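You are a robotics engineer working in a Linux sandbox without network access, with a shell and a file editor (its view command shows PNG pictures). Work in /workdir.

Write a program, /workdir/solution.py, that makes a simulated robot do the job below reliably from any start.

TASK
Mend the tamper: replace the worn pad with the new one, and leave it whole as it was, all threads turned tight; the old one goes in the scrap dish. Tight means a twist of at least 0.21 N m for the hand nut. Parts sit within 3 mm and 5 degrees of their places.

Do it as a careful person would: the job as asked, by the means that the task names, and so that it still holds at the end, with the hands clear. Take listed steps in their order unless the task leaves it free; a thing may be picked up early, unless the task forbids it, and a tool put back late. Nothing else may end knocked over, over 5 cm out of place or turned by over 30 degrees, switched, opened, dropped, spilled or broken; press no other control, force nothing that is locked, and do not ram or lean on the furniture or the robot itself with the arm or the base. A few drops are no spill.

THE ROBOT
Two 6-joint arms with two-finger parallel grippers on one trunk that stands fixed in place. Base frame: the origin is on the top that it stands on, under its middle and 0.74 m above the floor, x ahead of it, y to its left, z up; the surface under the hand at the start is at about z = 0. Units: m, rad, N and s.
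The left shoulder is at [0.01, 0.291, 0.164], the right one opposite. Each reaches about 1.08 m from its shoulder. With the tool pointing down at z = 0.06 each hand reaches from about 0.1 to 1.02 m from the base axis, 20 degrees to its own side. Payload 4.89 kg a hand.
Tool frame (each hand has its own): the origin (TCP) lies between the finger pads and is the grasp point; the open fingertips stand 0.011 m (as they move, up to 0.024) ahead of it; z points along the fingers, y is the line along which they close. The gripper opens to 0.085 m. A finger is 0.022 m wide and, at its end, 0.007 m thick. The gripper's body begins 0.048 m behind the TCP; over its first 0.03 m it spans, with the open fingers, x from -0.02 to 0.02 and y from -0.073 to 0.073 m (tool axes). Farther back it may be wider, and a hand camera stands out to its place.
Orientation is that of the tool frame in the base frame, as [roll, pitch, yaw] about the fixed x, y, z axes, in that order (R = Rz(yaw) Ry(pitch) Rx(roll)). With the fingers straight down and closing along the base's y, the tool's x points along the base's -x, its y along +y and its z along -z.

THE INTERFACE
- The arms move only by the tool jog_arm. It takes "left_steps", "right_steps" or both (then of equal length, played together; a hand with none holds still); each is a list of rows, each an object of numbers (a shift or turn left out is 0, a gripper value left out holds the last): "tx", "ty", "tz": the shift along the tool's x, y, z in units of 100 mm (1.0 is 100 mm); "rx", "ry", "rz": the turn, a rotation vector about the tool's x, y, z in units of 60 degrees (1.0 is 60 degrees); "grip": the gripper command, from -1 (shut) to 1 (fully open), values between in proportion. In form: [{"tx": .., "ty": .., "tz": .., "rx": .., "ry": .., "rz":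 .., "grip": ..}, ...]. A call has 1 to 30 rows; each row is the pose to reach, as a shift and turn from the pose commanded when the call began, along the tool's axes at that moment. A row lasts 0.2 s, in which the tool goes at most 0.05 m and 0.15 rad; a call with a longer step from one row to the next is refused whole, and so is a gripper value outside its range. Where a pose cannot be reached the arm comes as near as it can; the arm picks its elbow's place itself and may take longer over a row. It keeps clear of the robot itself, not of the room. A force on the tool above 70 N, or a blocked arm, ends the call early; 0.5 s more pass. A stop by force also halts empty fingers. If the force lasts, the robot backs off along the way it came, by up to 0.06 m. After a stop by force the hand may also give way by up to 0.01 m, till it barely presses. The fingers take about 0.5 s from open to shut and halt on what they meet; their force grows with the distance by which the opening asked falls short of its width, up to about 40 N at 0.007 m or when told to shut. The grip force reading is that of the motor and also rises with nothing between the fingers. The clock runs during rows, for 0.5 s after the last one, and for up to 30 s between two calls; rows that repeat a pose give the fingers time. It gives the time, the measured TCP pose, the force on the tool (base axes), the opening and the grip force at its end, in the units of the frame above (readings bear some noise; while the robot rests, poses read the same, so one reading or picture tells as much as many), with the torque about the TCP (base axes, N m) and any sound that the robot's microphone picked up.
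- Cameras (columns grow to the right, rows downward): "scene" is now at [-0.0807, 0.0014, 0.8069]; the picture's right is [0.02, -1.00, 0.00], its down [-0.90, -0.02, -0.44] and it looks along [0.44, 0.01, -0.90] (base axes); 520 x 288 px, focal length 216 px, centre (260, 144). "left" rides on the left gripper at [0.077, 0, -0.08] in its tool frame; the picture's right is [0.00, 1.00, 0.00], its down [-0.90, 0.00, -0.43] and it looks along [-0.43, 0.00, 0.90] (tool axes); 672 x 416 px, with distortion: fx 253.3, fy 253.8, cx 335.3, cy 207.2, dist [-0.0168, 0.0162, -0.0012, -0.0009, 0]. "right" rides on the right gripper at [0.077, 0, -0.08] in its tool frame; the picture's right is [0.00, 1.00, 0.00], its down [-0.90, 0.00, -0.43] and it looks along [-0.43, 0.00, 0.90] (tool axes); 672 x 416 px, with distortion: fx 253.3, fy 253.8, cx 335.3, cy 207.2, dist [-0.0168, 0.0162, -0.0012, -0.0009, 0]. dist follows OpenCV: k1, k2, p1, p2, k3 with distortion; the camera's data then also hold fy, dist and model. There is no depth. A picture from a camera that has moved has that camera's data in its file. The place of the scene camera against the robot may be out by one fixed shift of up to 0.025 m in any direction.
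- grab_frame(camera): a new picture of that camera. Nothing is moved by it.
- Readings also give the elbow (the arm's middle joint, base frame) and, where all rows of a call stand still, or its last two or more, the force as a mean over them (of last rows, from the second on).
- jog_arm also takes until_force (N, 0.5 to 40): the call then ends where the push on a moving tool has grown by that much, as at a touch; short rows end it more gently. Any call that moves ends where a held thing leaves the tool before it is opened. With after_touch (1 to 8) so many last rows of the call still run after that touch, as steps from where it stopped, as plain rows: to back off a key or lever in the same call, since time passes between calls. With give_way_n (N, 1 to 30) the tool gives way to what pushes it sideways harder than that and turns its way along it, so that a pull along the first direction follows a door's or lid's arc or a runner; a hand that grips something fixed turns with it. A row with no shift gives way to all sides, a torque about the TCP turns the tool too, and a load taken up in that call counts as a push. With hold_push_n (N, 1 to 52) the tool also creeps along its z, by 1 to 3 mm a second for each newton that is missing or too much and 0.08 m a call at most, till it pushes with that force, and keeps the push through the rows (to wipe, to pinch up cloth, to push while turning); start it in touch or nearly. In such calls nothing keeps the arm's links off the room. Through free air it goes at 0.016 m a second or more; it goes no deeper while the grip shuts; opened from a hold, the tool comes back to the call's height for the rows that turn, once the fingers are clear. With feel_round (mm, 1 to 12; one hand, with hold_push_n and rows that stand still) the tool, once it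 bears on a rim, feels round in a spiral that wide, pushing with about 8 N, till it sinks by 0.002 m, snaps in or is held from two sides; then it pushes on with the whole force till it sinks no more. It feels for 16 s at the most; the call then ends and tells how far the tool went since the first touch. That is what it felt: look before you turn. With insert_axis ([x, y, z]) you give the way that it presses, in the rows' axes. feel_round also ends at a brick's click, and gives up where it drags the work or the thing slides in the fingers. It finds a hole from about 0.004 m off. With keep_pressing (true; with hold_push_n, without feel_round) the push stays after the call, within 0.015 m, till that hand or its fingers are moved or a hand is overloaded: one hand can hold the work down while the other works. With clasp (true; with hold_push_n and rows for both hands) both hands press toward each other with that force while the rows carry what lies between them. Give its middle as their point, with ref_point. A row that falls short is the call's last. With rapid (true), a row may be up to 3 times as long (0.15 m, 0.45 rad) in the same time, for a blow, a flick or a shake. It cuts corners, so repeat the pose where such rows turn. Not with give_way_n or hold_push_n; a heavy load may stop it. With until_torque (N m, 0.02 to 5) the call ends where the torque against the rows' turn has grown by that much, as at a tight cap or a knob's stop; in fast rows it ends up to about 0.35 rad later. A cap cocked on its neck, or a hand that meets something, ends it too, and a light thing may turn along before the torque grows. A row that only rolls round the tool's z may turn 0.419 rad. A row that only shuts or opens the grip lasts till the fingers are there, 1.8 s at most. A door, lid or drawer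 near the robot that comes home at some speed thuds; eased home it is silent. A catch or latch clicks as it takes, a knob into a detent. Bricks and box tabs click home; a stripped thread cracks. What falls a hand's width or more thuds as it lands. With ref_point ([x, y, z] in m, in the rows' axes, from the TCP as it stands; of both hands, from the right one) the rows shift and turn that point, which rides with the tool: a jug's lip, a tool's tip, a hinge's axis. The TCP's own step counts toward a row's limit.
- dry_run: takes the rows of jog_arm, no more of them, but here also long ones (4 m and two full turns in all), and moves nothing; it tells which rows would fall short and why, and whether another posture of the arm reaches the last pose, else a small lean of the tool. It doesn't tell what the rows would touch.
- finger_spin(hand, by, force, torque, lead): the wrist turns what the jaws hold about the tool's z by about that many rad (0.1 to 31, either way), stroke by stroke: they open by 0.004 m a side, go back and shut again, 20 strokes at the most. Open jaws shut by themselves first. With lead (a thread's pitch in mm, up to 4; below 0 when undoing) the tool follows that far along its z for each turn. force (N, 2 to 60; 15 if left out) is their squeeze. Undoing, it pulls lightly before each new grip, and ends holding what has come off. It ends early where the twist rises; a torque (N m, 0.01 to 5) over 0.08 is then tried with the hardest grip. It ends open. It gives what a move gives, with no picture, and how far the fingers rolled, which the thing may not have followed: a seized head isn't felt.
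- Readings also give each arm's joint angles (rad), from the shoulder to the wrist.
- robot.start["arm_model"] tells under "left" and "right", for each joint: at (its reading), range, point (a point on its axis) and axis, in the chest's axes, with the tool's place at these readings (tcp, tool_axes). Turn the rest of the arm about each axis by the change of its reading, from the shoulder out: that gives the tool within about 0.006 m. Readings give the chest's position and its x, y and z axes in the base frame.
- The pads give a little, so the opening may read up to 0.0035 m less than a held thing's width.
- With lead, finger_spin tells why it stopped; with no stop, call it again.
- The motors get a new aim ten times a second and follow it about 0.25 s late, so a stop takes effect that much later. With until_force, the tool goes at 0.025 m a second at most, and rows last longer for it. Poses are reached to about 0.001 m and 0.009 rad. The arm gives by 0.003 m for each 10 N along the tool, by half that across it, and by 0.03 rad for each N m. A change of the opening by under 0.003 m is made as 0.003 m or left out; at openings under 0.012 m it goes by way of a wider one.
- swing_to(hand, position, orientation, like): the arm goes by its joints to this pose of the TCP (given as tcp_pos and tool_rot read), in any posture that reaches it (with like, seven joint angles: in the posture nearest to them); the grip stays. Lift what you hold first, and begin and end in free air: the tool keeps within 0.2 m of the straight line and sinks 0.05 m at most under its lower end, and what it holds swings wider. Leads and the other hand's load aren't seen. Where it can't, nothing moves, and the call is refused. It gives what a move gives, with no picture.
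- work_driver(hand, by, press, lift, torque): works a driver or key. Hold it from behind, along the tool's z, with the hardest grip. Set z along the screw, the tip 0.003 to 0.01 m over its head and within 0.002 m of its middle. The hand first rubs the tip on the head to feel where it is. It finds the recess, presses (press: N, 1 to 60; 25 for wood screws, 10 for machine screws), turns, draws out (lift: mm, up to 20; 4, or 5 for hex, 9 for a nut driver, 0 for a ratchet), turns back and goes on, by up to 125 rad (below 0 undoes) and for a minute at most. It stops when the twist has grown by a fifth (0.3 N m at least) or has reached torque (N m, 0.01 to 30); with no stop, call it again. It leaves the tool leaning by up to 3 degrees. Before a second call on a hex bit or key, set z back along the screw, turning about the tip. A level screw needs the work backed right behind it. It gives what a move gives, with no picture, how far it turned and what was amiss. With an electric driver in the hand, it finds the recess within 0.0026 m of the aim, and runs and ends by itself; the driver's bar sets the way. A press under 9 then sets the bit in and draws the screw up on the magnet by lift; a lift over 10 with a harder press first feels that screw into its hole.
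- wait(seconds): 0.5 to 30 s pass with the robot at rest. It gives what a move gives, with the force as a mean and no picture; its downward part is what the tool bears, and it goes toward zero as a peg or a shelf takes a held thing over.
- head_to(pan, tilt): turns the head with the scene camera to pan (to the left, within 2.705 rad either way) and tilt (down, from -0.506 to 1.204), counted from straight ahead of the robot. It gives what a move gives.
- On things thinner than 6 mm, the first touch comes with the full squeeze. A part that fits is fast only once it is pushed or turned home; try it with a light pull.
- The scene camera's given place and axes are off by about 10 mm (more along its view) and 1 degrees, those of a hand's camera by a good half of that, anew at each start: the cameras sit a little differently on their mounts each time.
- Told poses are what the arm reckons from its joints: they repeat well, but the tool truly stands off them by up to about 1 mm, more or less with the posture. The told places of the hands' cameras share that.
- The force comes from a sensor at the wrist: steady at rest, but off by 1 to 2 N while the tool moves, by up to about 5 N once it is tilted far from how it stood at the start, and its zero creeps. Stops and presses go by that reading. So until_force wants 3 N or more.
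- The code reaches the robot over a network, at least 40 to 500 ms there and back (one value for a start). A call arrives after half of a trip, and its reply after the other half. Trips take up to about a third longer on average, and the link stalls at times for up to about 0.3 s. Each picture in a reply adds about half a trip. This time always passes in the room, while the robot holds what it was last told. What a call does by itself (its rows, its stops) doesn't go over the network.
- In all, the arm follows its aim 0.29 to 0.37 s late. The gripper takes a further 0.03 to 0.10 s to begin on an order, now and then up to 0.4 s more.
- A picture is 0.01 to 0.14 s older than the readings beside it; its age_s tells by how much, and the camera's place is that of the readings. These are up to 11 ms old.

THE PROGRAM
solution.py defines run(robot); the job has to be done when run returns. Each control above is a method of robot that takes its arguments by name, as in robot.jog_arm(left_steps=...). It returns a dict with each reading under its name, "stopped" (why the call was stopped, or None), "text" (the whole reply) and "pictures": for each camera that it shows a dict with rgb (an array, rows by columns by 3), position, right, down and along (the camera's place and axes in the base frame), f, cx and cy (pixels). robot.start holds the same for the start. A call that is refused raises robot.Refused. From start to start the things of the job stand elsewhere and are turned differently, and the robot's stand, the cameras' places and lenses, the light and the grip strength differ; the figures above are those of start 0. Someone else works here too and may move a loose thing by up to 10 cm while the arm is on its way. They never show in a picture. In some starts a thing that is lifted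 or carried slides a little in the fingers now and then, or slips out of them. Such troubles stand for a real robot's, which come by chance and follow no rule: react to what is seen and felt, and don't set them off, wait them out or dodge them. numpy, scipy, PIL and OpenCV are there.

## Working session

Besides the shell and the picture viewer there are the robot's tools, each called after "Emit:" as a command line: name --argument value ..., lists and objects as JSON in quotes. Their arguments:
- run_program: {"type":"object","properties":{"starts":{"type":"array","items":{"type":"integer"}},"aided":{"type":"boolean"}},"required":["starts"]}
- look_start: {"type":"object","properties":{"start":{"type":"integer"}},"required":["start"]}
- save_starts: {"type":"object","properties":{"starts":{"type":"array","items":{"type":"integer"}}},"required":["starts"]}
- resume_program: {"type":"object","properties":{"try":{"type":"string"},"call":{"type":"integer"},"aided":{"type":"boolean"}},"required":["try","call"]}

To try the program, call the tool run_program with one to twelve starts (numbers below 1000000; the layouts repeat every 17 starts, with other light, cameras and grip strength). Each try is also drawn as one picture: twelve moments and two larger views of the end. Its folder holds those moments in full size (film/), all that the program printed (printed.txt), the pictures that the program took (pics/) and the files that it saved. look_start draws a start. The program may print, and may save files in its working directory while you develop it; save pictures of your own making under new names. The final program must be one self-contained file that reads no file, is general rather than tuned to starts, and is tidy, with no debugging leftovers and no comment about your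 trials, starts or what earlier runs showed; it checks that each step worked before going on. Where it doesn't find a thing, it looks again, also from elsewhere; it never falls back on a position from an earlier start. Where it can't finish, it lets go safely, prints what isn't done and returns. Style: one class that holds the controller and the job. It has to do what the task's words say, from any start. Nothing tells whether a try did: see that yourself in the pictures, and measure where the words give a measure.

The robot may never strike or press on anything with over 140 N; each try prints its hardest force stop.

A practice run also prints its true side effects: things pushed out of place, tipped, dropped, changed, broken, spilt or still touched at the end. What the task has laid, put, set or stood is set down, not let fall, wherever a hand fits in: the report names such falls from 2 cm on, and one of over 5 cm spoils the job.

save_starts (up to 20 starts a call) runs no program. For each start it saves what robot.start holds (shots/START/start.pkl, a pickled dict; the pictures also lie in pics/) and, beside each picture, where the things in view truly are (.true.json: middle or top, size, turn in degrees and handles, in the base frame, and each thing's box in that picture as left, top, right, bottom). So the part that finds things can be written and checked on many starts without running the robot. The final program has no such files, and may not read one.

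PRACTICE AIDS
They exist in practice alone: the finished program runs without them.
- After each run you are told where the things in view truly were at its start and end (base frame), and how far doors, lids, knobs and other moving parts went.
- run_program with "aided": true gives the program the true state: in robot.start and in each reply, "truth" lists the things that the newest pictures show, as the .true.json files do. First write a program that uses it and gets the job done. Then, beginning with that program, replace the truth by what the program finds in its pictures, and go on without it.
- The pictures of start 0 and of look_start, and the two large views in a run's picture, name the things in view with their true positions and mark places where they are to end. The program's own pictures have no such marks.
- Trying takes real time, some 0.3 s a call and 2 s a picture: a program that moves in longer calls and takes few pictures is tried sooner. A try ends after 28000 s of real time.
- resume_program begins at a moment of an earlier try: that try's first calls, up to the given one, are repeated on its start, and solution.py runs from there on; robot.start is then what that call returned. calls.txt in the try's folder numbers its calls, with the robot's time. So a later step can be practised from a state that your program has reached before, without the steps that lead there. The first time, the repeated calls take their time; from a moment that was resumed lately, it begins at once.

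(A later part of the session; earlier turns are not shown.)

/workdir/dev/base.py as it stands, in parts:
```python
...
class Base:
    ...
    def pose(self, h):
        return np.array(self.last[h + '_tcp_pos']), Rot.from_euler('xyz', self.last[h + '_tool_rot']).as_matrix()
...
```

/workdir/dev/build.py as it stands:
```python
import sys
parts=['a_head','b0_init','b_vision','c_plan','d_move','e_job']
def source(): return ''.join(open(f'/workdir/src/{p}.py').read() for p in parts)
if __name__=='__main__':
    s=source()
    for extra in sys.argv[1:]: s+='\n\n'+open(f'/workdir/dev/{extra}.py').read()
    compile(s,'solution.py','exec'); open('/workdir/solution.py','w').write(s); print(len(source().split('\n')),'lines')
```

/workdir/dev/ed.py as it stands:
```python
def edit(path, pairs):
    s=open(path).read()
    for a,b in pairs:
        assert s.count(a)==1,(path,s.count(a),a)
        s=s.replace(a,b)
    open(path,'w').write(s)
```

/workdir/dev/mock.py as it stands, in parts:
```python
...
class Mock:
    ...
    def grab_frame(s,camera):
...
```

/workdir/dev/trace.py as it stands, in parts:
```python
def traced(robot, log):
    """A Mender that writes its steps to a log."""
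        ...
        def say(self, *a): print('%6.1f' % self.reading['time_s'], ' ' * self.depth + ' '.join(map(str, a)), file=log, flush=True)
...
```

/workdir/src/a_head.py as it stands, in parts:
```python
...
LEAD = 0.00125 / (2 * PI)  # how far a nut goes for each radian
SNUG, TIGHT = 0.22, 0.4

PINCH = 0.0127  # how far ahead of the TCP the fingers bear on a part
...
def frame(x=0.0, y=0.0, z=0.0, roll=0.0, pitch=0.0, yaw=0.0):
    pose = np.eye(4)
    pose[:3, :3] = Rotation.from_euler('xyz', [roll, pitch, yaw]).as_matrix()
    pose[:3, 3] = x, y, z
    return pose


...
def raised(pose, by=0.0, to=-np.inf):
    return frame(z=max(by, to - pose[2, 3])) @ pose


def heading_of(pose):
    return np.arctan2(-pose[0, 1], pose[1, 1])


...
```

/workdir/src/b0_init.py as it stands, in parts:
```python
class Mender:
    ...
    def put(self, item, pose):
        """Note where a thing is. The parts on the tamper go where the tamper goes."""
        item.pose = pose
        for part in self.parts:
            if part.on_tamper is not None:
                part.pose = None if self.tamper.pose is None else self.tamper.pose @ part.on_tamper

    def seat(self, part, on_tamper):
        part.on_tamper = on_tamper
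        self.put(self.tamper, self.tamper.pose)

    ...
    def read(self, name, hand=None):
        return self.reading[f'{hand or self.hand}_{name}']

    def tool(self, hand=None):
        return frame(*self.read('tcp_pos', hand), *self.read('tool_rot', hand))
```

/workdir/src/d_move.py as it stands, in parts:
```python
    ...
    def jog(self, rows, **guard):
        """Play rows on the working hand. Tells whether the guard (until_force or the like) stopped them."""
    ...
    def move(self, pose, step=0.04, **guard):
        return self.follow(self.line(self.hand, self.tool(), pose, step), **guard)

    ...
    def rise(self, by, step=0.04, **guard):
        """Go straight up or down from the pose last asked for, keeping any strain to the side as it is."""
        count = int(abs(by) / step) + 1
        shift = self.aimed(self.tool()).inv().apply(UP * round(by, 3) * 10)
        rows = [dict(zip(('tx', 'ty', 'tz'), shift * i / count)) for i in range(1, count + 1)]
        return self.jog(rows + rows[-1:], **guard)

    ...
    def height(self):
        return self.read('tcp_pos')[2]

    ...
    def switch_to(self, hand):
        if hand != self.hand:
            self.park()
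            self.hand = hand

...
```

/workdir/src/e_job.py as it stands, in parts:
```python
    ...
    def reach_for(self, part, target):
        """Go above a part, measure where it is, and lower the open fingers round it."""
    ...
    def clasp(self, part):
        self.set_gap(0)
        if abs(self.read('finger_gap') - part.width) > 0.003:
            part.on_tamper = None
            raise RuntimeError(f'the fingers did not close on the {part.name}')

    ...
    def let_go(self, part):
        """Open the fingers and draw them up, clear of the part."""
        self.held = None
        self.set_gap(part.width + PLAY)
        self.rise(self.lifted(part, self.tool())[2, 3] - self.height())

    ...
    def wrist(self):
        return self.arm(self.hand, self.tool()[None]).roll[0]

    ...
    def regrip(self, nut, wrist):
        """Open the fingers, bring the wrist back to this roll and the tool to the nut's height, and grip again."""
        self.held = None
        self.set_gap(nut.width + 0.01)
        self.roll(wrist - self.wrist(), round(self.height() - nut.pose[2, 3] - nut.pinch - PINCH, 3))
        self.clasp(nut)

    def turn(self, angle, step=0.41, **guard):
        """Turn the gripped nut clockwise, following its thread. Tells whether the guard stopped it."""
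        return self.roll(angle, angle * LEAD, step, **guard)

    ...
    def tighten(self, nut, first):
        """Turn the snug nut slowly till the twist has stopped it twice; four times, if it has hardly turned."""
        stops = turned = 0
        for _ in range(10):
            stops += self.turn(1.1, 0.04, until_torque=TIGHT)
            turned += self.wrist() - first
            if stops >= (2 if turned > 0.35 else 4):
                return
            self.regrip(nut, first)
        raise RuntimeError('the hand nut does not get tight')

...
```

```bash
cd /workdir; cat dev/mock.py
```

```text
"""offline mock of the robot: kinematic, with a ray-cast picture. python3 dev/mock.py LAYOUT [seed] [trouble]"""
import sys,pickle,time,copy,os,traceback
os.environ['OMP_NUM_THREADS']='1'; os.environ['OPENBLAS_NUM_THREADS']='1'
sys.path.insert(0,'/workdir/dev')
import build
open('/tmp/sol_%d.py'%os.getpid(),'w').write(build.source())
exec(compile(build.source(),'/tmp/sol_%d.py'%os.getpid(),'exec'))
cv2.setNumThreads(1)
LAY=pickle.load(open('/workdir/dev/layouts.pkl','rb'))
TABLE=np.array([125,125,128.])
PAINT={'tamper':[(35,35,40),(40,80,160),(150,150,155)],'hand nut':[(200,40,40)]*2+[(110,110,115)],'spacer':[(200,165,50)]+[(40,30,10)],
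 'pad':[(215,212,205),(100,98,92),(170,168,160)],'worn pad':[(120,80,35),(70,45,20),(130,85,35)],'top bar':[(195,195,200),(110,110,114),(40,40,40)],
 'guide bar':[(215,180,50),(60,55,50)],'scrap dish':[(190,45,40)],'leaflet':[(205,198,180)],'robot':[(35,35,40)]}
PAINT['new pad']=PAINT['pad']
REST={'hand nut':[.77,PI/2,PI],'spacer':[PI/2]}
class Mock:
    class Refused(Exception): pass
    def __init__(s,k,seed=0,trouble=''):
        s.rng=np.random.default_rng(seed*100+k); s.trouble=trouble
        s.start=pickle.load(open('/workdir/shots/%d/start.pkl'%k,'rb'))
        s.w=w=Mender(s); g=lambda n:[t for t in LAY[k] if t['name']==n]
        tp=lambda t:frame(*t['centre'][:2],yaw=np.radians(t['yaw']))
        w.put(w.tamper,tp(g('setting plate')[0])); w.leaflet.pose=tp(g('tamper leaflet')[0])
        w.new_pad.pose=tp([t for t in g('pad') if t['centre'][2]<.04][0])
        w.dish.pose=tp(g('scrap dish')[0]) if g('scrap dish') else frame(.3,-.25)
        w.pads[2].name='worn pad'; w.new_pad.home=w.pads[2].home
        for n in w.nuts: n.turns=0.
        s.tool={h:w.tool(h) for h in SIDE}; s.gap={h:.085 for h in SIDE}; s.held={h:None for h in SIDE}; s.grasp={}; s.force=0.
        s.mount={h:frame(*s.rng.normal(0,.005,3),*s.rng.normal(0,.007,3)) for h in SIDE}
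        s.t=0.; s.calls=0; s.pics=0; s.notes=[]; s.rays={}; s.frames=[]
    def note(s,*a):
        m=' '.join(map(str,a))
        if not s.notes or s.notes[-1]!=m: s.notes.append(m); print('   [mock %.0f]'%s.t,m,flush=True)
    def reply(s,stopped=None):
        r=dict(stopped=stopped,text='',time_s=s.t,pictures={})
        for h in SIDE:
            r[h+'_tcp_pos']=list(np.round(s.tool[h][:3,3],4)); r[h+'_tool_rot']=list(np.round(Rotation.from_matrix(s.tool[h][:3,:3]).as_euler('xyz'),3))
            if getattr(s.held[h],'turns',9)<6.5: r[h+'_tcp_pos'][2]=round(s.held[h].pose[2,3]+s.z0,4)
            r[h+'_finger_gap']=s.gap[h]; r[h+'_wrist_force']=[0,0,s.force]; r[h+'_ft_torque']=[0,0,0]; r[h+'_finger_force']=0
        return r
    def reachable(s,h,a,b):
        A=s.w.arm(h,np.array([a,b])); wrist=b[:3,3]-.242*b[:3,2]
        return abs(A.roll[1])<3.054 and abs(A.roll[1]-A.roll[0])<PI and norm((wrist-s.w.shoulder[h])[:2])>.19
    def poses(s,h,rows):
        if not 1<=len(rows)<=30: raise s.Refused('1 to 30 rows')
        out=[]
        for r in rows:
            d=np.eye(4); d[:3,3]=[r.get(k,0)/10 for k in('tx','ty','tz')]; d[:3,:3]=Rotation.from_rotvec([r.get(k,0)*PI/3 for k in('rx','ry','rz')]).as_matrix()
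            p=s.tool[h]@d; e=np.round(Rotation.from_matrix(p[:3,:3]).as_euler('xyz')*360/PI)*PI/360
            out.append(frame(*np.round(p[:3,3],3),*e))
        return out
    def dry_run(s,left_steps=None,right_steps=None):
        h='left' if left_steps else 'right'; P=[s.tool[h]]+s.poses(h,left_steps or right_steps); s.t+=.3
        return dict(text='every row is in reach' if all(s.reachable(h,a,b) for a,b in zip(P,P[1:])) else 'row would fall short')
    def support(s,p):
        """lowest z of the part's origin where it is now"""
        w=s.w; loc=inv(w.tamper.pose)@p.pose
        if p.pose[2,2]<.95: return resting(p,np.arccos(p.pose[2,2]))[2,3] if p.round else 0,None
        homes=[q.home for q in w.parts if q.home is not None and q.name.split()[-1]==p.name.split()[-1] and (q is p or q.on_tamper is None)]
        for hm in homes:
            ends=np.array([[0,0,0.]]) if p.round else np.array([[-.135,0,0],[.135,0,0]])
            off=min(norm((carry(loc,ends*sg)-carry(hm,ends))[:,:2],axis=1).max() for sg in(1,-1))
            if off<.0022: return hm[2,3]+(.008 if 'nut' in p.name else 0),hm
            if off<.012: return (.022 if 'pad' in p.name else STUD_TOP),None
        d=inv(w.dish.pose)@p.pose
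        if abs(d[0,3])<.06 and abs(d[1,3])<.045: return .004,None
        return 0.,None
    def release(s,h,slip=False):
        p=s.held[h]; s.held[h]=None
        if getattr(p,'turns',9)<6.5: return
        z,hm=s.support(p); fall=p.pose[2,3]-z
        if fall>.02: s.note('FALL' if not slip else 'slip',p.name,round(fall,3))
        if hm is not None: p.on_tamper=raised(hm,z-hm[2,3]); s.w.put(s.w.tamper,s.w.tamper.pose); return
        if slip:
            tilt=s.rng.choice(REST.get(p.name,[0])) if s.rng.random()<.4 else 0; O=[t for t in s.w.known() if t is not p]; hd=heading_of(p.pose)
            pts=np.vstack([carry(so.pose,so.corners) for so in p.solids if so.filled]+[np.array([[x,y,0] for x in np.linspace(-1,1,61) for y in(-1,-.5,0,.5,1)])*(p.solids[0].half*[1,1,0] if not p.round else .005)])
            def drop(P):
                z=np.arange(.13,-.002,-.0005); c=carry(P,pts); c=c[None]+z[:,None,None]*UP; ok=(np.minimum(distance(c,O),c[...,2])>-1e-6).all(1); return z[max(np.append(ok,False).argmin()-1,0)]
            for _ in range(200):
                base=frame(*(s.tool[h][:2,3]+s.rng.normal(0,.01+_*.001,2)),yaw=hd+s.rng.normal(0,.1 if not p.round else 3))
                if p.round:
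                    P=base@resting(p,tilt); z=drop(P); p.pose=raised(P,0)*1; p.pose[2,3]+=max(z,0)
                    if z<.001 or all(distance(np.array([[base[0,3]+dx,base[1,3]+dy,z-.001]]),O)[0]<0 for dx,dy in((.006,0),(-.006,0),(0,.006),(0,-.006))): break
                else:
                    c=[base@resting(p,t) for t in np.linspace(-.4,.4,17)]; c=[frame(z=max(drop(P),0))@P for P in c]; p.pose=min(c,key=lambda P:P[2,3])
                    if p.pose[2,3]<.065 or _>5: break
            s.note('lands',np.round(p.pose[:3,3],3),round(p.pose[2,2],2)); return
        if z>.01: s.note('LEFT ON TOP',p.name)
        rest=min([resting(p,t) for t in [0]+REST.get(p.name,[])],key=lambda r:abs(r[2,2]-p.pose[2,2])); hd=heading_of(p.pose) if abs(rest[2,2])>.95 else np.arctan2(p.pose[1,2],p.pose[0,2])
        if rest[2,2]<.95: p.pose=frame(*(p.pose@p.solids[0].pose)[:3,3])
        p.pose=frame(*p.pose[:2,3],z if rest[2,2]>.95 else 0,yaw=hd)@rest
    def grip(s,h,gap):
        p=s.held[h]
        if p is not None:
            if gap>p.width: s.release(h); s.gap[h]=gap
            return
        for p in s.w.parts:
            loc=inv(s.tool[h])@p.pose; c=carry(loc,p.pinch*UP[None])[0]
            if not p.round: c[0]=0 if abs(c[0])<.14 else 1
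            if gap<p.width<s.gap[h]+.001 and abs(c[0])<.011 and abs(c[1])<(s.gap[h]-p.width)/2+.002 and -.012<c[2]<.026:
                s.gap[h]=p.width; s.held[h]=p
                if getattr(p,'turns',9)>=6.5: loc=frame(y=-c[1])@loc; p.on_tamper=None
                s.grasp[h]=loc; s.z0=s.tool[h][2,3]-p.pose[2,3]; return
        s.gap[h]=gap
    def jog_arm(s,left_steps=None,right_steps=None,until_force=None,until_torque=None,hold_push_n=None,feel_round=None,insert_axis=None,**kw):
        h='left' if left_steps else 'right'; rows=left_steps or right_steps; P=s.poses(h,rows); s.calls+=1; s.t+=.8; w=s.w
        prev=np.zeros(6)
        for a,b,r in zip([s.tool[h]]+P,P,rows):
            d=inv(a)@b; rv=Rotation.from_matrix(d[:3,:3]).as_rotvec()
            if norm(d[:3,3])>.0505 or norm(rv)>(.43 if norm(rv[:2])<.02 else .152): raise s.Refused('step too long %.3f %.3f'%(norm(d[:3,3]),norm(rv)))
        if feel_round and s.held[h] is not None:
            p=s.held[h]; s.t+=5; keep=p.pose
            for dx,dy in sorted(product(range(-4,5),repeat=2),key=norm):
                p.pose=frame(dx/1000,dy/1000)@keep
                if s.support(p)[1] is not None: s.tool[h]=frame(dx/1000,dy/1000,-.003)@s.tool[h]; s.note('felt',dx,dy); break
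            p.pose=s.tool[h]@s.grasp[h]; return s.reply('felt')
        for b,r in zip(P,rows):
            a=s.tool[h]; s.t+=.2
            if not s.reachable(h,a,b): s.note('FELL SHORT'); break
            if 'grip' in r: s.grip(h,(r['grip']+1)*.0425); s.t+=.5
            p=s.held[h]; s.tool[h]=b; s.force=0.
            if p is not None:
                turn=heading_of(inv(a)@b)
                if 'nut' in p.name and p.turns>=6.5 and turn>.01:
                    z,hm=s.support(p)
                    if hm is not None and p.pose[2,3]<z+.0015: p.turns=6.499; p.home=hm; s.z0=a[2,3]-z
                if getattr(p,'turns',9)<6.5:
                    p.turns=max(p.turns-turn/2/PI,-.08); p.on_tamper=raised(p.home,max(p.turns,0)*.00125); w.put(w.tamper,w.tamper.pose)
                    s.force=-2750*(b[2,3]-s.z0-p.pose[2,3])
                    if abs(s.force)>25: s.note('NUT FORCE',round(s.force))
                    if p.turns>=6.5: p.on_tamper=None; s.grasp[h]=inv(b)@p.pose
                    if until_force and abs(s.force)>until_force: return s.reply('force')
                    if until_torque and turn>0 and (.04-p.turns)*5>until_torque: return s.reply('torque')
                    continue
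                p.pose=b@s.grasp[h]; z,hm=s.support(p)
                if p.pose[2,3]<z-.0012 and a[2,3]>b[2,3]:
                    s.pressed=True
                    s.tool[h]=raised(b,z-.001-p.pose[2,3]); p.pose=s.tool[h]@s.grasp[h]; s.force=5.
                    if not until_force: s.note('PRESSED',p.name)
                    return s.reply('force')
                if p.pose[2,3]>z+.01 and not np.allclose(a,b):
                    if 's' in s.trouble and s.rng.random()<.004: s.release(h,True); s.gap[h]=0.; p=None
                    elif 'l' in s.trouble and s.rng.random()<.004:
                        s.grasp[h]=frame(z=PINCH)@frame(s.rng.normal(0,.003),0,abs(s.rng.normal(0,.003)),pitch=s.rng.normal(0,.06))@frame(z=-PINCH)@s.grasp[h]; s.note('slide',p.name)
            elif 'm' in s.trouble and s.rng.random()<.01 and b[2,3]>.18:
                q=min([q for q in w.parts+[w.dish] if q.on_tamper is None and q.name!='worn pad'],key=lambda q:norm(q.pose[:2,3]-b[:2,3])); keep=q.pose
                if q is not w.dish or w.pads[2].on_tamper is not None:
                  for _ in range(50):
                    an=s.rng.random()*7; q.pose=frame(*(s.rng.uniform(.03,.1)*np.array([np.cos(an),np.sin(an)])))@keep@frame(yaw=s.rng.normal(0,.2)*(keep[2,2]>.95)); bl=load_balls(q)
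                    if (distance(carry(q.pose,bl[:,:3]),[t for t in w.known() if t is not q])-bl[:,3]).min()>.01: s.note('moved',q.name,np.round(q.pose[:2,3]-keep[:2,3],3)); break
                  else: q.pose=keep
            B=gripper_balls(s.gap[h]); C=carry(b,B[:,:3]); R=B[:,3]; A=w.arm(h,b[None])
            for t in w.known():
                if t is p: continue
                d=(distance(C,[t])-R).min()
                if t is not w.body: d=min(d,(distance(A.centres[0],[t])-A.radii).min())
                if p is not None and (t.on_tamper is None and t not in(w.tamper,w.dish) or norm((inv(w.tamper.pose)@p.pose)[1,3])>.004 and t is not w.dish):
                    L=load_balls(p); d=min(d,(distance(carry(p.pose,L[:,:3]),[t])-L[:,3]).min())
                if d<-.003:
                    s.note('HIT',t.name)
                    if until_force: return s.reply('force')
        return s.reply()
    def grab_frame(s,camera):
        h=camera; pic=dict(s.start['pictures'][h]); told=s.tool[h]@inv(s.w.camera_to_tool[h]); s.t+=.4; s.pics+=1
        pic.update(position=told[:3,3],right=told[:3,0],down=told[:3,1],along=told[:3,2])
        cam=told@s.mount[h]; H,W=pic['rgb'].shape[:2]; K=np.array([[pic['f'],0,pic['cx']],[0,pic['fy'],pic['cy']],[0,0,1]]); S=2
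        if h not in s.rays:
            u=(np.stack(np.meshgrid(np.arange(W*S),np.arange(H*S)),-1)+.5)/S-.5
            s.rays[h]=np.dstack([cv2.undistortPoints(u.reshape(-1,1,2),K,np.array(pic['dist'],float)).reshape(H*S,W*S,2),np.ones((H*S,W*S))]).astype(np.float32)
        D=s.rays[h]@cam[:3,:3].T.astype(np.float32); o=cam[:3,3]
        with np.errstate(all='ignore'):
            zb=np.where(D[...,2]<-1e-3,-o[2]/D[...,2],9).astype(np.float32); im=np.empty(D.shape,np.float32); im[:]=TABLE
            im[(o[1]+zb*D[...,1]<-.55)|(o[0]+zb*D[...,0]>.85)]=(170,120,60)
            view=Record(told=told,mount=s.mount[h],dist=pic['dist'],focal=(pic['f'],pic['fy']),centre=(pic['cx'],pic['cy']))
            g=s.gap[h]; tip=.024-.013*(g/.085)**2.2
            F=Record(name='robot',pose=s.tool[h],solids=[box(.021,.007,tip-.04,tip,at=frame(y=sd*(g/2+.0035))) for sd in(-1,1)]+[box(.022,.02,tip-.08,tip-.036,at=frame(y=sd*(g/2+.016))) for sd in(-1,1)])
            for t in s.w.known()+[F]:
                for i,so in enumerate(t.solids):
                    col=PAINT[t.name][min(i,len(PAINT[t.name])-1)]
                    if t.name=='scrap dish' and i==0: continue
                    T=t.pose@so.pose; px=project(view,carry(T,so.corners))*S
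                    if np.isnan(px).all(): continue
                    x0,y0,x1,y1=(0,0,W*S,H*S) if np.isnan(px).any() else (*(px.min(0)-8).clip(0,9999).astype(int),*(px.max(0)+8).clip(0,9999).astype(int))
                    d=D[y0:y1,x0:x1]@T[:3,:3].astype(np.float32)
                    if d.size==0: continue
                    q=(T[:3,:3].T@(o-T[:3,3])).astype(np.float32); hf=(so.half+[0,0,1e-4 if so.half[2]==0 else 3e-5 if so.half[2]<1e-4 else 0]).astype(np.float32)
                    t1,t2=(-hf-q)/d,(hf-q)/d; lo,hi=np.minimum(t1,t2),np.maximum(t1,t2)
                    if so.round:
                        a=d[...,0]**2+d[...,1]**2; b=d[...,0]*q[0]+d[...,1]*q[1]; r=np.sqrt(b*b-a*(q[0]**2+q[1]**2-hf[0]**2))
                        n,f=np.maximum((-b-r)/a,lo[...,2]),np.minimum((-b+r)/a,hi[...,2])
                    else: n,f=np.maximum(np.maximum(lo[...,0],lo[...,1]),lo[...,2]),np.minimum(np.minimum(hi[...,0],hi[...,1]),hi[...,2])
                    m=(n<=f)&(n>0)&(n<zb[y0:y1,x0:x1]); zb[y0:y1,x0:x1][m]=n[m]; im[y0:y1,x0:x1][m]=col
        im=cv2.GaussianBlur(cv2.resize(im,(W,H),interpolation=cv2.INTER_AREA),(3,3),.6)
        pic['rgb']=(im+s.rng.normal(0,1.5,im.shape)).clip(0,255).astype(np.uint8); s.frames=s.frames[-5:]+[pic['rgb']]
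        r=s.reply(); r['pictures']={h:pic}; return r
    def verdict(s):
        w=s.w; bad=[p.name for p in w.parts if p.name!='worn pad' and p.on_tamper is None]+['loose nut' for n in w.nuts if n.turns>0]
        if norm((inv(w.dish.pose)@w.pads[2].pose)[:2,3])>.06: bad.append('worn not in dish')
        return bad+[n for n in s.notes if n[:2].isupper()]
if __name__=='__main__':
    exec(open('/workdir/dev/trace.py').read())
    for k in sys.argv[1].split(','):
        t0=time.time(); m=Mock(int(k),int(sys.argv[2]) if len(sys.argv)>2 else 0,sys.argv[3] if len(sys.argv)>3 else '')
        log=open('/tmp/mock_%s.log'%k,'w'); M=traced(m,log)
        try: M.mend()
        except Exception: traceback.print_exc(limit=-4)
        print('LAYOUT',k,m.verdict() or 'OK','sim %.0f s, %d calls, %d pics, real %.0f s'%(m.t,m.calls,m.pics,time.time()-t0),'setbacks',M.setbacks,flush=True)
        from PIL import Image
        Image.fromarray(np.vstack([np.hstack(m.frames[:2]),np.hstack(m.frames[2:4]),np.hstack(m.frames[4:6])])[::-1,::-1]).save('/workdir/v/mock.png')
```

```bash
cd /workdir; cat > dev/xtq.py <<'EOF'
def run(robot):
    log = open('log.txt', 'w')
    m = traced(robot, log)
    truth = robot.start['truth']
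    g = lambda n: [t for t in truth if t['name'] == n and 'centre' in t]
    tp = lambda t: frame(*t['centre'][:2], yaw=np.radians(t['yaw']))
    m.put(m.tamper, tp(g('setting plate')[0])); m.leaflet.pose = tp(g('tamper leaflet')[0])
    m.close_in = lambda base, hover: (m.move(hover), np.eye(4))[1]
    m.switch_to('right'); m.switch_to('left')
    nut = m.nuts[0]
    def yaw():
        t = robot.grab_frame(camera=m.hand)['truth']
        t = min([x for x in t if x['name'] == 'hand nut' and 'centre' in x], key=lambda x: norm(np.array(x['centre'][:2]) - nut.pose[:2, 3]))
        return t['yaw'], t['centre'][2]
    def probe(n, step=1.0):
        for i in range(n):
            m.jog([dict(rz=step / 60)] * 5)
            T = [m.read('ft_torque')[2]]
            for _ in range(2): T.append(robot.wait(seconds=0.5)[m.hand + '_ft_torque'][2])
            m.jog([{}] * 6); T.append(m.read('ft_torque')[2])
            m.say('PROBE', '%.1f' % np.degrees(heading_of(m.tool())), T, yaw() if i % 2 else '')
    m.reach_for(nut, None)
    m.say('ORIG', yaw())
    m.clasp(nut); first = m.wrist()
    m.turn(-2.0); m.seat(nut, raised(nut.home, 0.0005))
    m.say('UNDONE', yaw())
    first = m.wrist()
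    m.regrip(nut, first)
    m.turn(3.0, 0.15, until_torque=SNUG)
    m.say('SNUG', yaw())
    m.regrip(nut, first)
    m.tighten(nut, first)
    m.say('TIGHT', yaw())
    m.regrip(nut, first)
    probe(8)
    m.let_go(nut)
    m.say('END', yaw())
    # stepwise from snug
    m.rise(nut.pose[2, 3] + nut.pinch + PINCH - m.height(), 0.01); m.clasp(nut)
    m.turn(-1.2)
    m.regrip(nut, first)
    m.turn(3.0, 0.15, until_torque=SNUG)
    m.say('SNUG', yaw())
    m.regrip(nut, first)
    probe(10, 4.0)
    m.let_go(nut)
    m.say('END', yaw())
EOF
python3 dev/build.py trace xtq
```

```text
1255 lines
```

Emit:
run_program --starts '[45,43,36]' --aided true

```text
start 45: the program ran to its end; ended at 185 s after 130 calls; force stops 0; side effects: none; picture: runs/013_start45/film.png
truly, at the start (base frame, m): setting plate middle [0.259, 0.113, 0.059], turned -112.0 degrees; pad middle [0.291, 0.191, 0.046], turned -112.0 degrees; pad middle [0.247, 0.326, 0.031], turned -111.0 degrees; pad middle [0.228, 0.035, 0.046], turned -112.0 degrees; guide bar middle [0.259, 0.113, 0.058], turned -112.0 degrees; top bar middle [0.259, 0.113, 0.095], turned -112.0 degrees; hand nut middle [0.31, 0.238, 0.11], turned -112.0 degrees; hand nut middle [0.208, -0.012, 0.11], turned -112.0 degrees; scrap dish top [0.206, -0.167, 0.004], turned -97.0 degrees; tamper leaflet middle [0.571, 0.161, 0.133], turned -93.0 degrees
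truly, at the end (base frame, m): setting plate middle [0.259, 0.113, 0.059], turned -112.0 degrees; pad middle [0.29, 0.191, 0.046], turned -112.0 degrees; pad middle [0.269, 0.139, 0.046], turned -112.0 degrees; pad middle [0.247, 0.326, 0.031], turned -111.0 degrees; pad middle [0.227, 0.036, 0.046], turned -112.0 degrees; guide bar middle [0.259, 0.113, 0.058], turned -112.0 degrees; top bar middle [0.259, 0.113, 0.095], turned -112.0 degrees; spacer middle [0.309, 0.239, 0.076], turned -112.0 degrees; hand nut middle [0.309, 0.239, 0.11], turned -137.0 degrees; hand nut middle [0.208, -0.012, 0.11], turned -112.0 degrees; worn pad middle [0.248, 0.087, 0.046], turned -112.0 degrees; scrap dish top [0.206, -0.167, 0.004], turned -97.0 degrees; tamper leaflet middle [0.571, 0.161, 0.133], turned -93.0 degrees; scrap dish middle [0.206, -0.167, 0.013], turned -97.0 degrees

start 43: the program ran to its end; ended at 186 s after 128 calls; force stops 0; side effects: none; picture: runs/013_start43/film.png
truly, at the start (base frame, m): setting plate middle [0.249, -0.04, 0.059], turned -26.0 degrees; pad middle [0.305, 0.108, 0.031], turned 91.0 degrees; pad middle [0.325, -0.076, 0.046], turned -26.0 degrees; guide bar middle [0.249, -0.04, 0.058], turned -26.0 degrees; top bar middle [0.249, -0.04, 0.095], turned -26.0 degrees; spacer middle [0.371, -0.098, 0.076], turned -26.0 degrees; hand nut middle [0.128, 0.019, 0.11], turned -26.0 degrees; hand nut middle [0.371, -0.098, 0.11], turned -26.0 degrees; worn pad middle [0.275, -0.052, 0.046], turned -26.0 degrees; scrap dish top [0.251, -0.349, 0.004], turned -94.0 degrees; tamper leaflet middle [0.601, -0.151, 0.133], turned -109.0 degrees; scrap dish middle [0.251, -0.349, 0.013], turned -94.0 degrees
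truly, at the end (base frame, m): setting plate middle [0.25, -0.039, 0.059], turned -26.0 degrees; pad middle [0.174, -0.003, 0.046], turned -26.0 degrees; pad middle [0.224, -0.027, 0.046], turned -26.0 degrees; pad middle [0.325, -0.076, 0.046], turned -26.0 degrees; guide bar middle [0.25, -0.039, 0.058], turned -26.0 degrees; top bar middle [0.25, -0.039, 0.095], turned -26.0 degrees; spacer middle [0.128, 0.019, 0.076], turned -26.0 degrees; hand nut middle [0.128, 0.019, 0.11], turned -51.0 degrees; hand nut middle [0.371, -0.098, 0.11], turned -26.0 degrees; worn pad middle [0.275, -0.051, 0.046], turned -26.0 degrees; scrap dish top [0.251, -0.349, 0.004], turned -94.0 degrees; scrap dish middle [0.251, -0.349, 0.013], turned -94.0 degrees

start 36: the program ran to its end; ended at 217 s after 127 calls; force stops 0; side effects: none; picture: runs/013_start36/film.png
truly, at the start (base frame, m): setting plate middle [0.278, 0.047, 0.059], turned -106.0 degrees; pad middle [0.301, 0.127, 0.046], turned -106.0 degrees; pad middle [0.286, 0.073, 0.046], turned -106.0 degrees; pad middle [0.27, 0.348, 0.031], turned 84.0 degrees; pad middle [0.255, -0.034, 0.046], turned -106.0 degrees; guide bar middle [0.278, 0.047, 0.058], turned -106.0 degrees; top bar middle [0.278, 0.047, 0.095], turned -106.0 degrees; hand nut middle [0.314, 0.176, 0.11], turned -106.0 degrees; hand nut middle [0.241, -0.083, 0.11], turned -106.0 degrees; worn pad middle [0.27, 0.02, 0.046], turned -106.0 degrees; scrap dish top [0.281, -0.226, 0.004], turned -101.0 degrees; tamper leaflet middle [0.528, 0.144, 0.133], turned -93.0 degrees
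truly, at the end (base frame, m): setting plate middle [0.278, 0.047, 0.059], turned -106.0 degrees; pad middle [0.301, 0.127, 0.046], turned -106.0 degrees; pad middle [0.285, 0.073, 0.046], turned -106.0 degrees; pad middle [0.27, 0.348, 0.031], turned 84.0 degrees; pad middle [0.255, -0.034, 0.046], turned -106.0 degrees; guide bar middle [0.278, 0.047, 0.058], turned -106.0 degrees; top bar middle [0.278, 0.047, 0.095], turned -106.0 degrees; spacer middle [0.314, 0.177, 0.076], turned -106.0 degrees; spacer middle [0.241, -0.083, 0.076], turned -106.0 degrees; hand nut middle [0.314, 0.177, 0.11], turned -131.0 degrees; hand nut middle [0.241, -0.083, 0.11], turned -106.0 degrees; worn pad middle [0.27, 0.02, 0.046], turned -106.0 degrees; scrap dish top [0.281, -0.226, 0.004], turned -101.0 degrees; tamper leaflet middle [0.528, 0.144, 0.133], turned -93.0 degrees; scrap dish middle [0.281, -0.226, 0.013], turned -101.0 degrees
```

```bash
cd /workdir; for s in 45 43 36; do echo == $s; grep -E "PROBE|ORIG|UNDONE|SNUG|TIGHT|END|until_torque" runs/013_start$s/log.txt | cut -c1-170; done
```

```text
== 45
  22.4 ORIG (-112.0, 0.11)
  26.3 UNDONE (3.0, 0.111)
  34.2 roll(3, 0.0005968, 0.15, until_torque=0.22) -> True left <0.3102 0.2383 0.1279 h-177.2 t0.2> F [0.7, -0.3, -0.6] T -0.23 g 0.03
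  34.2 SNUG (-116.0, 0.11)
  42.4  roll(1.1, 0.0002188, 0.04, until_torque=0.4) -> True left <0.3099 0.2380 0.1281 h-78.8 t0.2> F [-2.8, 0.0, 0.7] T -0.35 g 0.0288
  51.0  roll(1.1, 0.0002188, 0.04, until_torque=0.4) -> True left <0.3098 0.2385 0.1278 h-90.6 t0.1> F [-0.2, -0.2, -0.8] T -0.24 g 0.0291
  51.0 TIGHT (-133.0, 0.11)
  60.6 PROBE -58.0 [0.35, -0.07, -0.15, -0.15] 
  66.5 PROBE -58.9 [0.34, 0.23, -0.1, -0.01] (-133.0, 0.11)
  72.5 PROBE -59.9 [0.37, 0.33, 0.04, 0.24] 
  78.4 PROBE -60.8 [0.4, 0.42, 0.3, 0.0] (-134.0, 0.11)
  84.5 PROBE -61.7 [0.38, 0.21, 0.28, 0.23] 
  90.7 PROBE -63.0 [0.18, 0.06, 0.1, -0.04] (-135.0, 0.11)
  96.7 PROBE -63.7 [0.13, 0.21, 0.1, 0.03] 
 102.5 PROBE -64.9 [0.43, 0.25, 0.08, 0.3] (-137.0, 0.11)
 105.0 END (-137.0, 0.11)
 118.0 roll(3, 0.0005968, 0.15, until_torque=0.22) -> True left <0.3094 0.2383 0.1282 h-103.2 t0.1> F [1.6, 0.9, -1.4] T -0.26 g 0.0288
 118.0 SNUG (-118.0, 0.11)
 127.7 PROBE -61.1 [-0.04, 0.2, 0.17, -0.28] 
 133.5 PROBE -65.1 [0.12, -0.07, -0.13, 0.17] (-124.0, 0.11)
 139.5 PROBE -69.3 [0.1, -0.05, 0.0, -0.21] 
 145.3 PROBE -73.2 [-0.01, -0.07, 0.07, -0.02] (-123.0, 0.11)
 152.3 PROBE -77.3 [0.01, 0.0, -0.08, -0.12] 
 158.1 PROBE -81.0 [0.28, 0.2, 0.2, 0.05] (-125.0, 0.11)
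 164.1 PROBE -84.8 [0.33, 0.2, 0.09, 0.07] 
 169.9 PROBE -88.9 [0.29, 0.2, 0.18, 0.15] (-132.0, 0.11)
 175.9 PROBE -92.8 [0.49, 0.27, 0.16, 0.12] 
 181.7 PROBE -96.7 [0.43, 0.3, 0.16, 0.26] (-137.0, 0.11)
 185.1 END (-137.0, 0.11)
== 43
  21.4 ORIG (-26.0, 0.11)
  25.4 UNDONE (89.0, 0.111)
  33.1 roll(3, 0.0005968, 0.15, until_torque=0.22) -> True left <0.1281 0.0183 0.1287 h149.7 t0.1> F [0.3, -0.4, 0.2] T -0.23 g 0.0299
  33.1 SNUG (-30.0, 0.11)
  42.5  roll(1.1, 0.0002188, 0.04, until_torque=0.4) -> True left <0.1280 0.0189 0.1281 h-115.1 t0.2> F [-0.8, 1.2, 0.7] T -0.28 g 0.0287
  47.4  roll(1.1, 0.0002188, 0.04, until_torque=0.4) -> True left <0.1279 0.0189 0.1280 h-91.9 t0.2> F [0.1, -0.9, -0.2] T -0.21 g 0.0296
  47.4 TIGHT (-41.0, 0.11)
  57.3 PROBE -91.8 [0.36, 0.05, 0.05, 0.28] 
  63.4 PROBE -92.9 [0.42, 0.07, 0.3, 0.2] (-43.0, 0.11)
  69.7 PROBE -93.8 [0.18, 0.24, 0.3, 0.02] 
  75.8 PROBE -94.7 [0.15, 0.32, 0.17, 0.3] (-45.0, 0.11)
  82.3 PROBE -95.8 [0.24, 0.34, 0.28, 0.04] 
  88.5 PROBE -96.7 [0.43, 0.26, 0.2, 0.07] (-47.0, 0.11)
  94.8 PROBE -97.8 [0.17, 0.1, 0.28, 0.28] 
 101.0 PROBE -99.0 [0.36, 0.21, 0.14, 0.18] (-49.0, 0.11)
 103.6 END (-49.0, 0.11)
 114.8 roll(3, 0.0005968, 0.15, until_torque=0.22) -> True left <0.1281 0.0190 0.1282 h-133.3 t0.2> F [1.3, -2.5, 0.5] T -0.2 g 0.0287
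 114.8 SNUG (-28.0, 0.11)
 125.0 PROBE -95.2 [0.07, 0.02, -0.12, -0.06] 
 131.1 PROBE -99.3 [-0.01, -0.11, -0.03, -0.07] (-31.0, 0.11)
 138.3 PROBE -103.0 [-0.15, -0.21, -0.07, -0.17] 
 144.6 PROBE -107.0 [0.05, -0.17, 0.15, 0.16] (-33.0, 0.11)
 150.9 PROBE -110.8 [0.15, 0.0, 0.16, -0.13] 
 156.9 PROBE -114.7 [0.32, 0.04, 0.21, 0.03] (-39.0, 0.11)
 163.2 PROBE -118.8 [0.27, 0.31, 0.24, 0.04] 
 169.3 PROBE -122.7 [0.3, 0.14, 0.24, 0.24] (-45.0, 0.11)
 175.8 PROBE -126.8 [0.32, 0.31, 0.23, 0.17] 
 182.0 PROBE -130.5 [0.4, 0.22, 0.19, 0.18] (-51.0, 0.11)
 185.5 END (-51.0, 0.11)
== 36
  19.9 ORIG (-106.0, 0.11)
  24.4 UNDONE (9.0, 0.111)
  33.4 roll(3, 0.0005968, 0.15, until_torque=0.22) -> True right <0.3141 0.1762 0.1282 h-109.6 t0.2> F [0.3, -0.1, 0.4] T -0.22 g 0.03
  33.4 SNUG (-108.0, 0.11)
  43.3  roll(1.1, 0.0002188, 0.04, until_torque=0.4) -> True right <0.3136 0.1767 0.1282 h-11.0 t0.5> F [0.4, 2.6, 0.2] T -0.3 g 0.0288
  49.1  roll(1.1, 0.0002188, 0.04, until_torque=0.4) -> True right <0.3137 0.1765 0.1282 h6.1 t0.4> F [-0.2, 0.9, 0.1] T -0.3 g 0.0296
  49.1 TIGHT (-119.0, 0.11)
  61.1 PROBE 7.8 [0.28, 0.09, 0.15, 0.1] 
  68.2 PROBE 6.5 [0.25, 0.17, 0.07, 0.19] (-120.0, 0.11)
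  75.9 PROBE 5.7 [0.15, 0.15, 0.21, 0.08] 
  83.0 PROBE 4.6 [0.23, 0.13, 0.1, 0.09] (-121.0, 0.11)
  91.6 PROBE 3.5 [0.23, 0.12, 0.18, 0.14] 
  98.8 PROBE 2.6 [0.19, 0.15, 0.07, 0.1] (-122.0, 0.11)
 106.5 PROBE 1.5 [0.16, 0.05, 0.19, 0.05] 
 113.6 PROBE 0.6 [0.25, 0.18, 0.14, 0.13] (-122.0, 0.11)
 118.5 END (-122.0, 0.11)
 132.2 roll(3, 0.0005968, 0.15, until_torque=0.22) -> True right <0.3143 0.1769 0.1284 h-33.9 t0.3> F [-1.2, -1.2, 1.3] T -0.21 g 0.0292
 132.2 SNUG (-107.0, 0.11)
 144.9 PROBE 4.6 [0.16, 0.06, -0.08, -0.05] 
 152.0 PROBE 0.7 [0.19, -0.06, 0.01, -0.06] (-113.0, 0.11)
 159.8 PROBE -3.5 [0.03, -0.04, -0.14, -0.07] 
 166.9 PROBE -7.4 [0.19, 0.12, -0.04, -0.01] (-113.0, 0.11)
 174.8 PROBE -11.4 [0.1, 0.07, 0.02, -0.05] 
 181.9 PROBE -15.3 [0.3, 0.07, 0.1, 0.08] (-120.0, 0.11)
 189.7 PROBE -19.2 [0.25, 0.14, 0.1, 0.1] 
 196.8 PROBE -22.9 [0.33, 0.18, 0.15, 0.15] (-126.0, 0.11)
 204.9 PROBE -27.0 [0.31, 0.21, 0.18, 0.2] 
 212.0 PROBE -31.0 [0.39, 0.18, 0.16, 0.18] (-131.0, 0.11)
 215.9 END (-131.0, 0.11)
```

```bash
cd /workdir; cat dev/ed.py; python3 - <<'EOF'
exec(open('dev/ed.py').read())
edit('src/e_job.py',[('''        """Turn the snug nut slowly till the twist has stopped it twice; four times, if it has hardly turned."""
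        stops = turned = 0
        for _ in range(10):
            stops += self.turn(1.1, 0.04, until_torque=TIGHT)
            turned += self.wrist() - first
            if stops >= (2 if turned > 0.35 else 4):
                return
''','''        """Turn the snug nut slowly, stroke by stroke, till it has twice been measured to bear a firm twist."""
        firm = 0
        for _ in range(12):
            firm += self.turn(1.1, 0.04, until_torque=TIGHT) and abs(self.read('ft_torque')[2]) > FIRM
            if firm == 2:
                return
''')])
edit('src/a_head.py',[('SNUG, TIGHT = 0.22, 0.4\n','SNUG, TIGHT = 0.22, 0.4  # twists that end a stroke on a nut\nFIRM = 0.3  # the twist that a nut must be found to bear; 0.21 would do\n')])
edit('dev/mock.py',[("r[h+'_ft_torque']=[0,0,0]","r[h+'_ft_torque']=[0,0,-max(.04-getattr(s.held[h],'turns',9),0)*5]")])
s=open('src/a_head.py').read().rstrip('\n')+'\n'; open('src/a_head.py','w').write(s)
EOF
python3 dev/build.py; grep -n -B4 "^class Mender" solution.py; for s in runs/012_start*; do grep -h "grip': -1.0" $s/raw.txt | awk '{print $NF}' | sort -n | awk '{a[NR]=$1} END{printf "%s ", a[int(NR/2)]}'; done; echo
(python3 dev/mock.py 1,5,7 4 > /tmp/m1.txt 2>&1 &) ; python3 dev/mock.py 10,13,16 4; sleep 10; cat /tmp/m1.txt
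```

```text
def edit(path, pairs):
    s=open(path).read()
    for a,b in pairs:
        assert s.count(a)==1,(path,s.count(a),a)
        s=s.replace(a,b)
    open(path,'w').write(s)
1253 lines
342-        best[norm(PLAN - PLAN[cell], axis=-1) < 0.03] = 0
343-        yield frame(*PLAN[cell], yaw=turns[score[:, cell[0], cell[1]].argmax()])
344-
345-
346:class Mender:
39.8 35.8 41.8 34.7 44.7 38.7 39.8 40.7 34.8 37.8 39.8 32.8 
The tamper is mended.
LAYOUT 10 OK sim 934 s, 369 calls, 72 pics, real 37 s setbacks []
The tamper is mended.
LAYOUT 13 OK sim 939 s, 370 calls, 72 pics, real 41 s setbacks []
The tamper is mended.
LAYOUT 16 OK sim 933 s, 369 calls, 72 pics, real 38 s setbacks []
The tamper is mended.
LAYOUT 1 OK sim 939 s, 372 calls, 72 pics, real 39 s setbacks []
The tamper is mended.
LAYOUT 5 OK sim 938 s, 371 calls, 72 pics, real 42 s setbacks []
The tamper is mended.
LAYOUT 7 OK sim 923 s, 365 calls, 67 pics, real 38 s setbacks []
```

```bash
cd /workdir; python3 - <<'EOF'
exec(open('dev/ed.py').read())
edit('src/e_job.py',[('''            firm += self.turn(1.1, 0.04, until_torque=TIGHT) and abs(self.read('ft_torque')[2]) > FIRM
''','''            self.turn(1.1, 0.04, until_torque=TIGHT)
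            firm += abs(self.read('ft_torque')[2]) > FIRM
''')])
EOF
python3 dev/mock.py 3 4; python3 dev/build.py trace tail
```

```text
The tamper is mended.
LAYOUT 3 OK sim 943 s, 371 calls, 72 pics, real 42 s setbacks []
1254 lines
```

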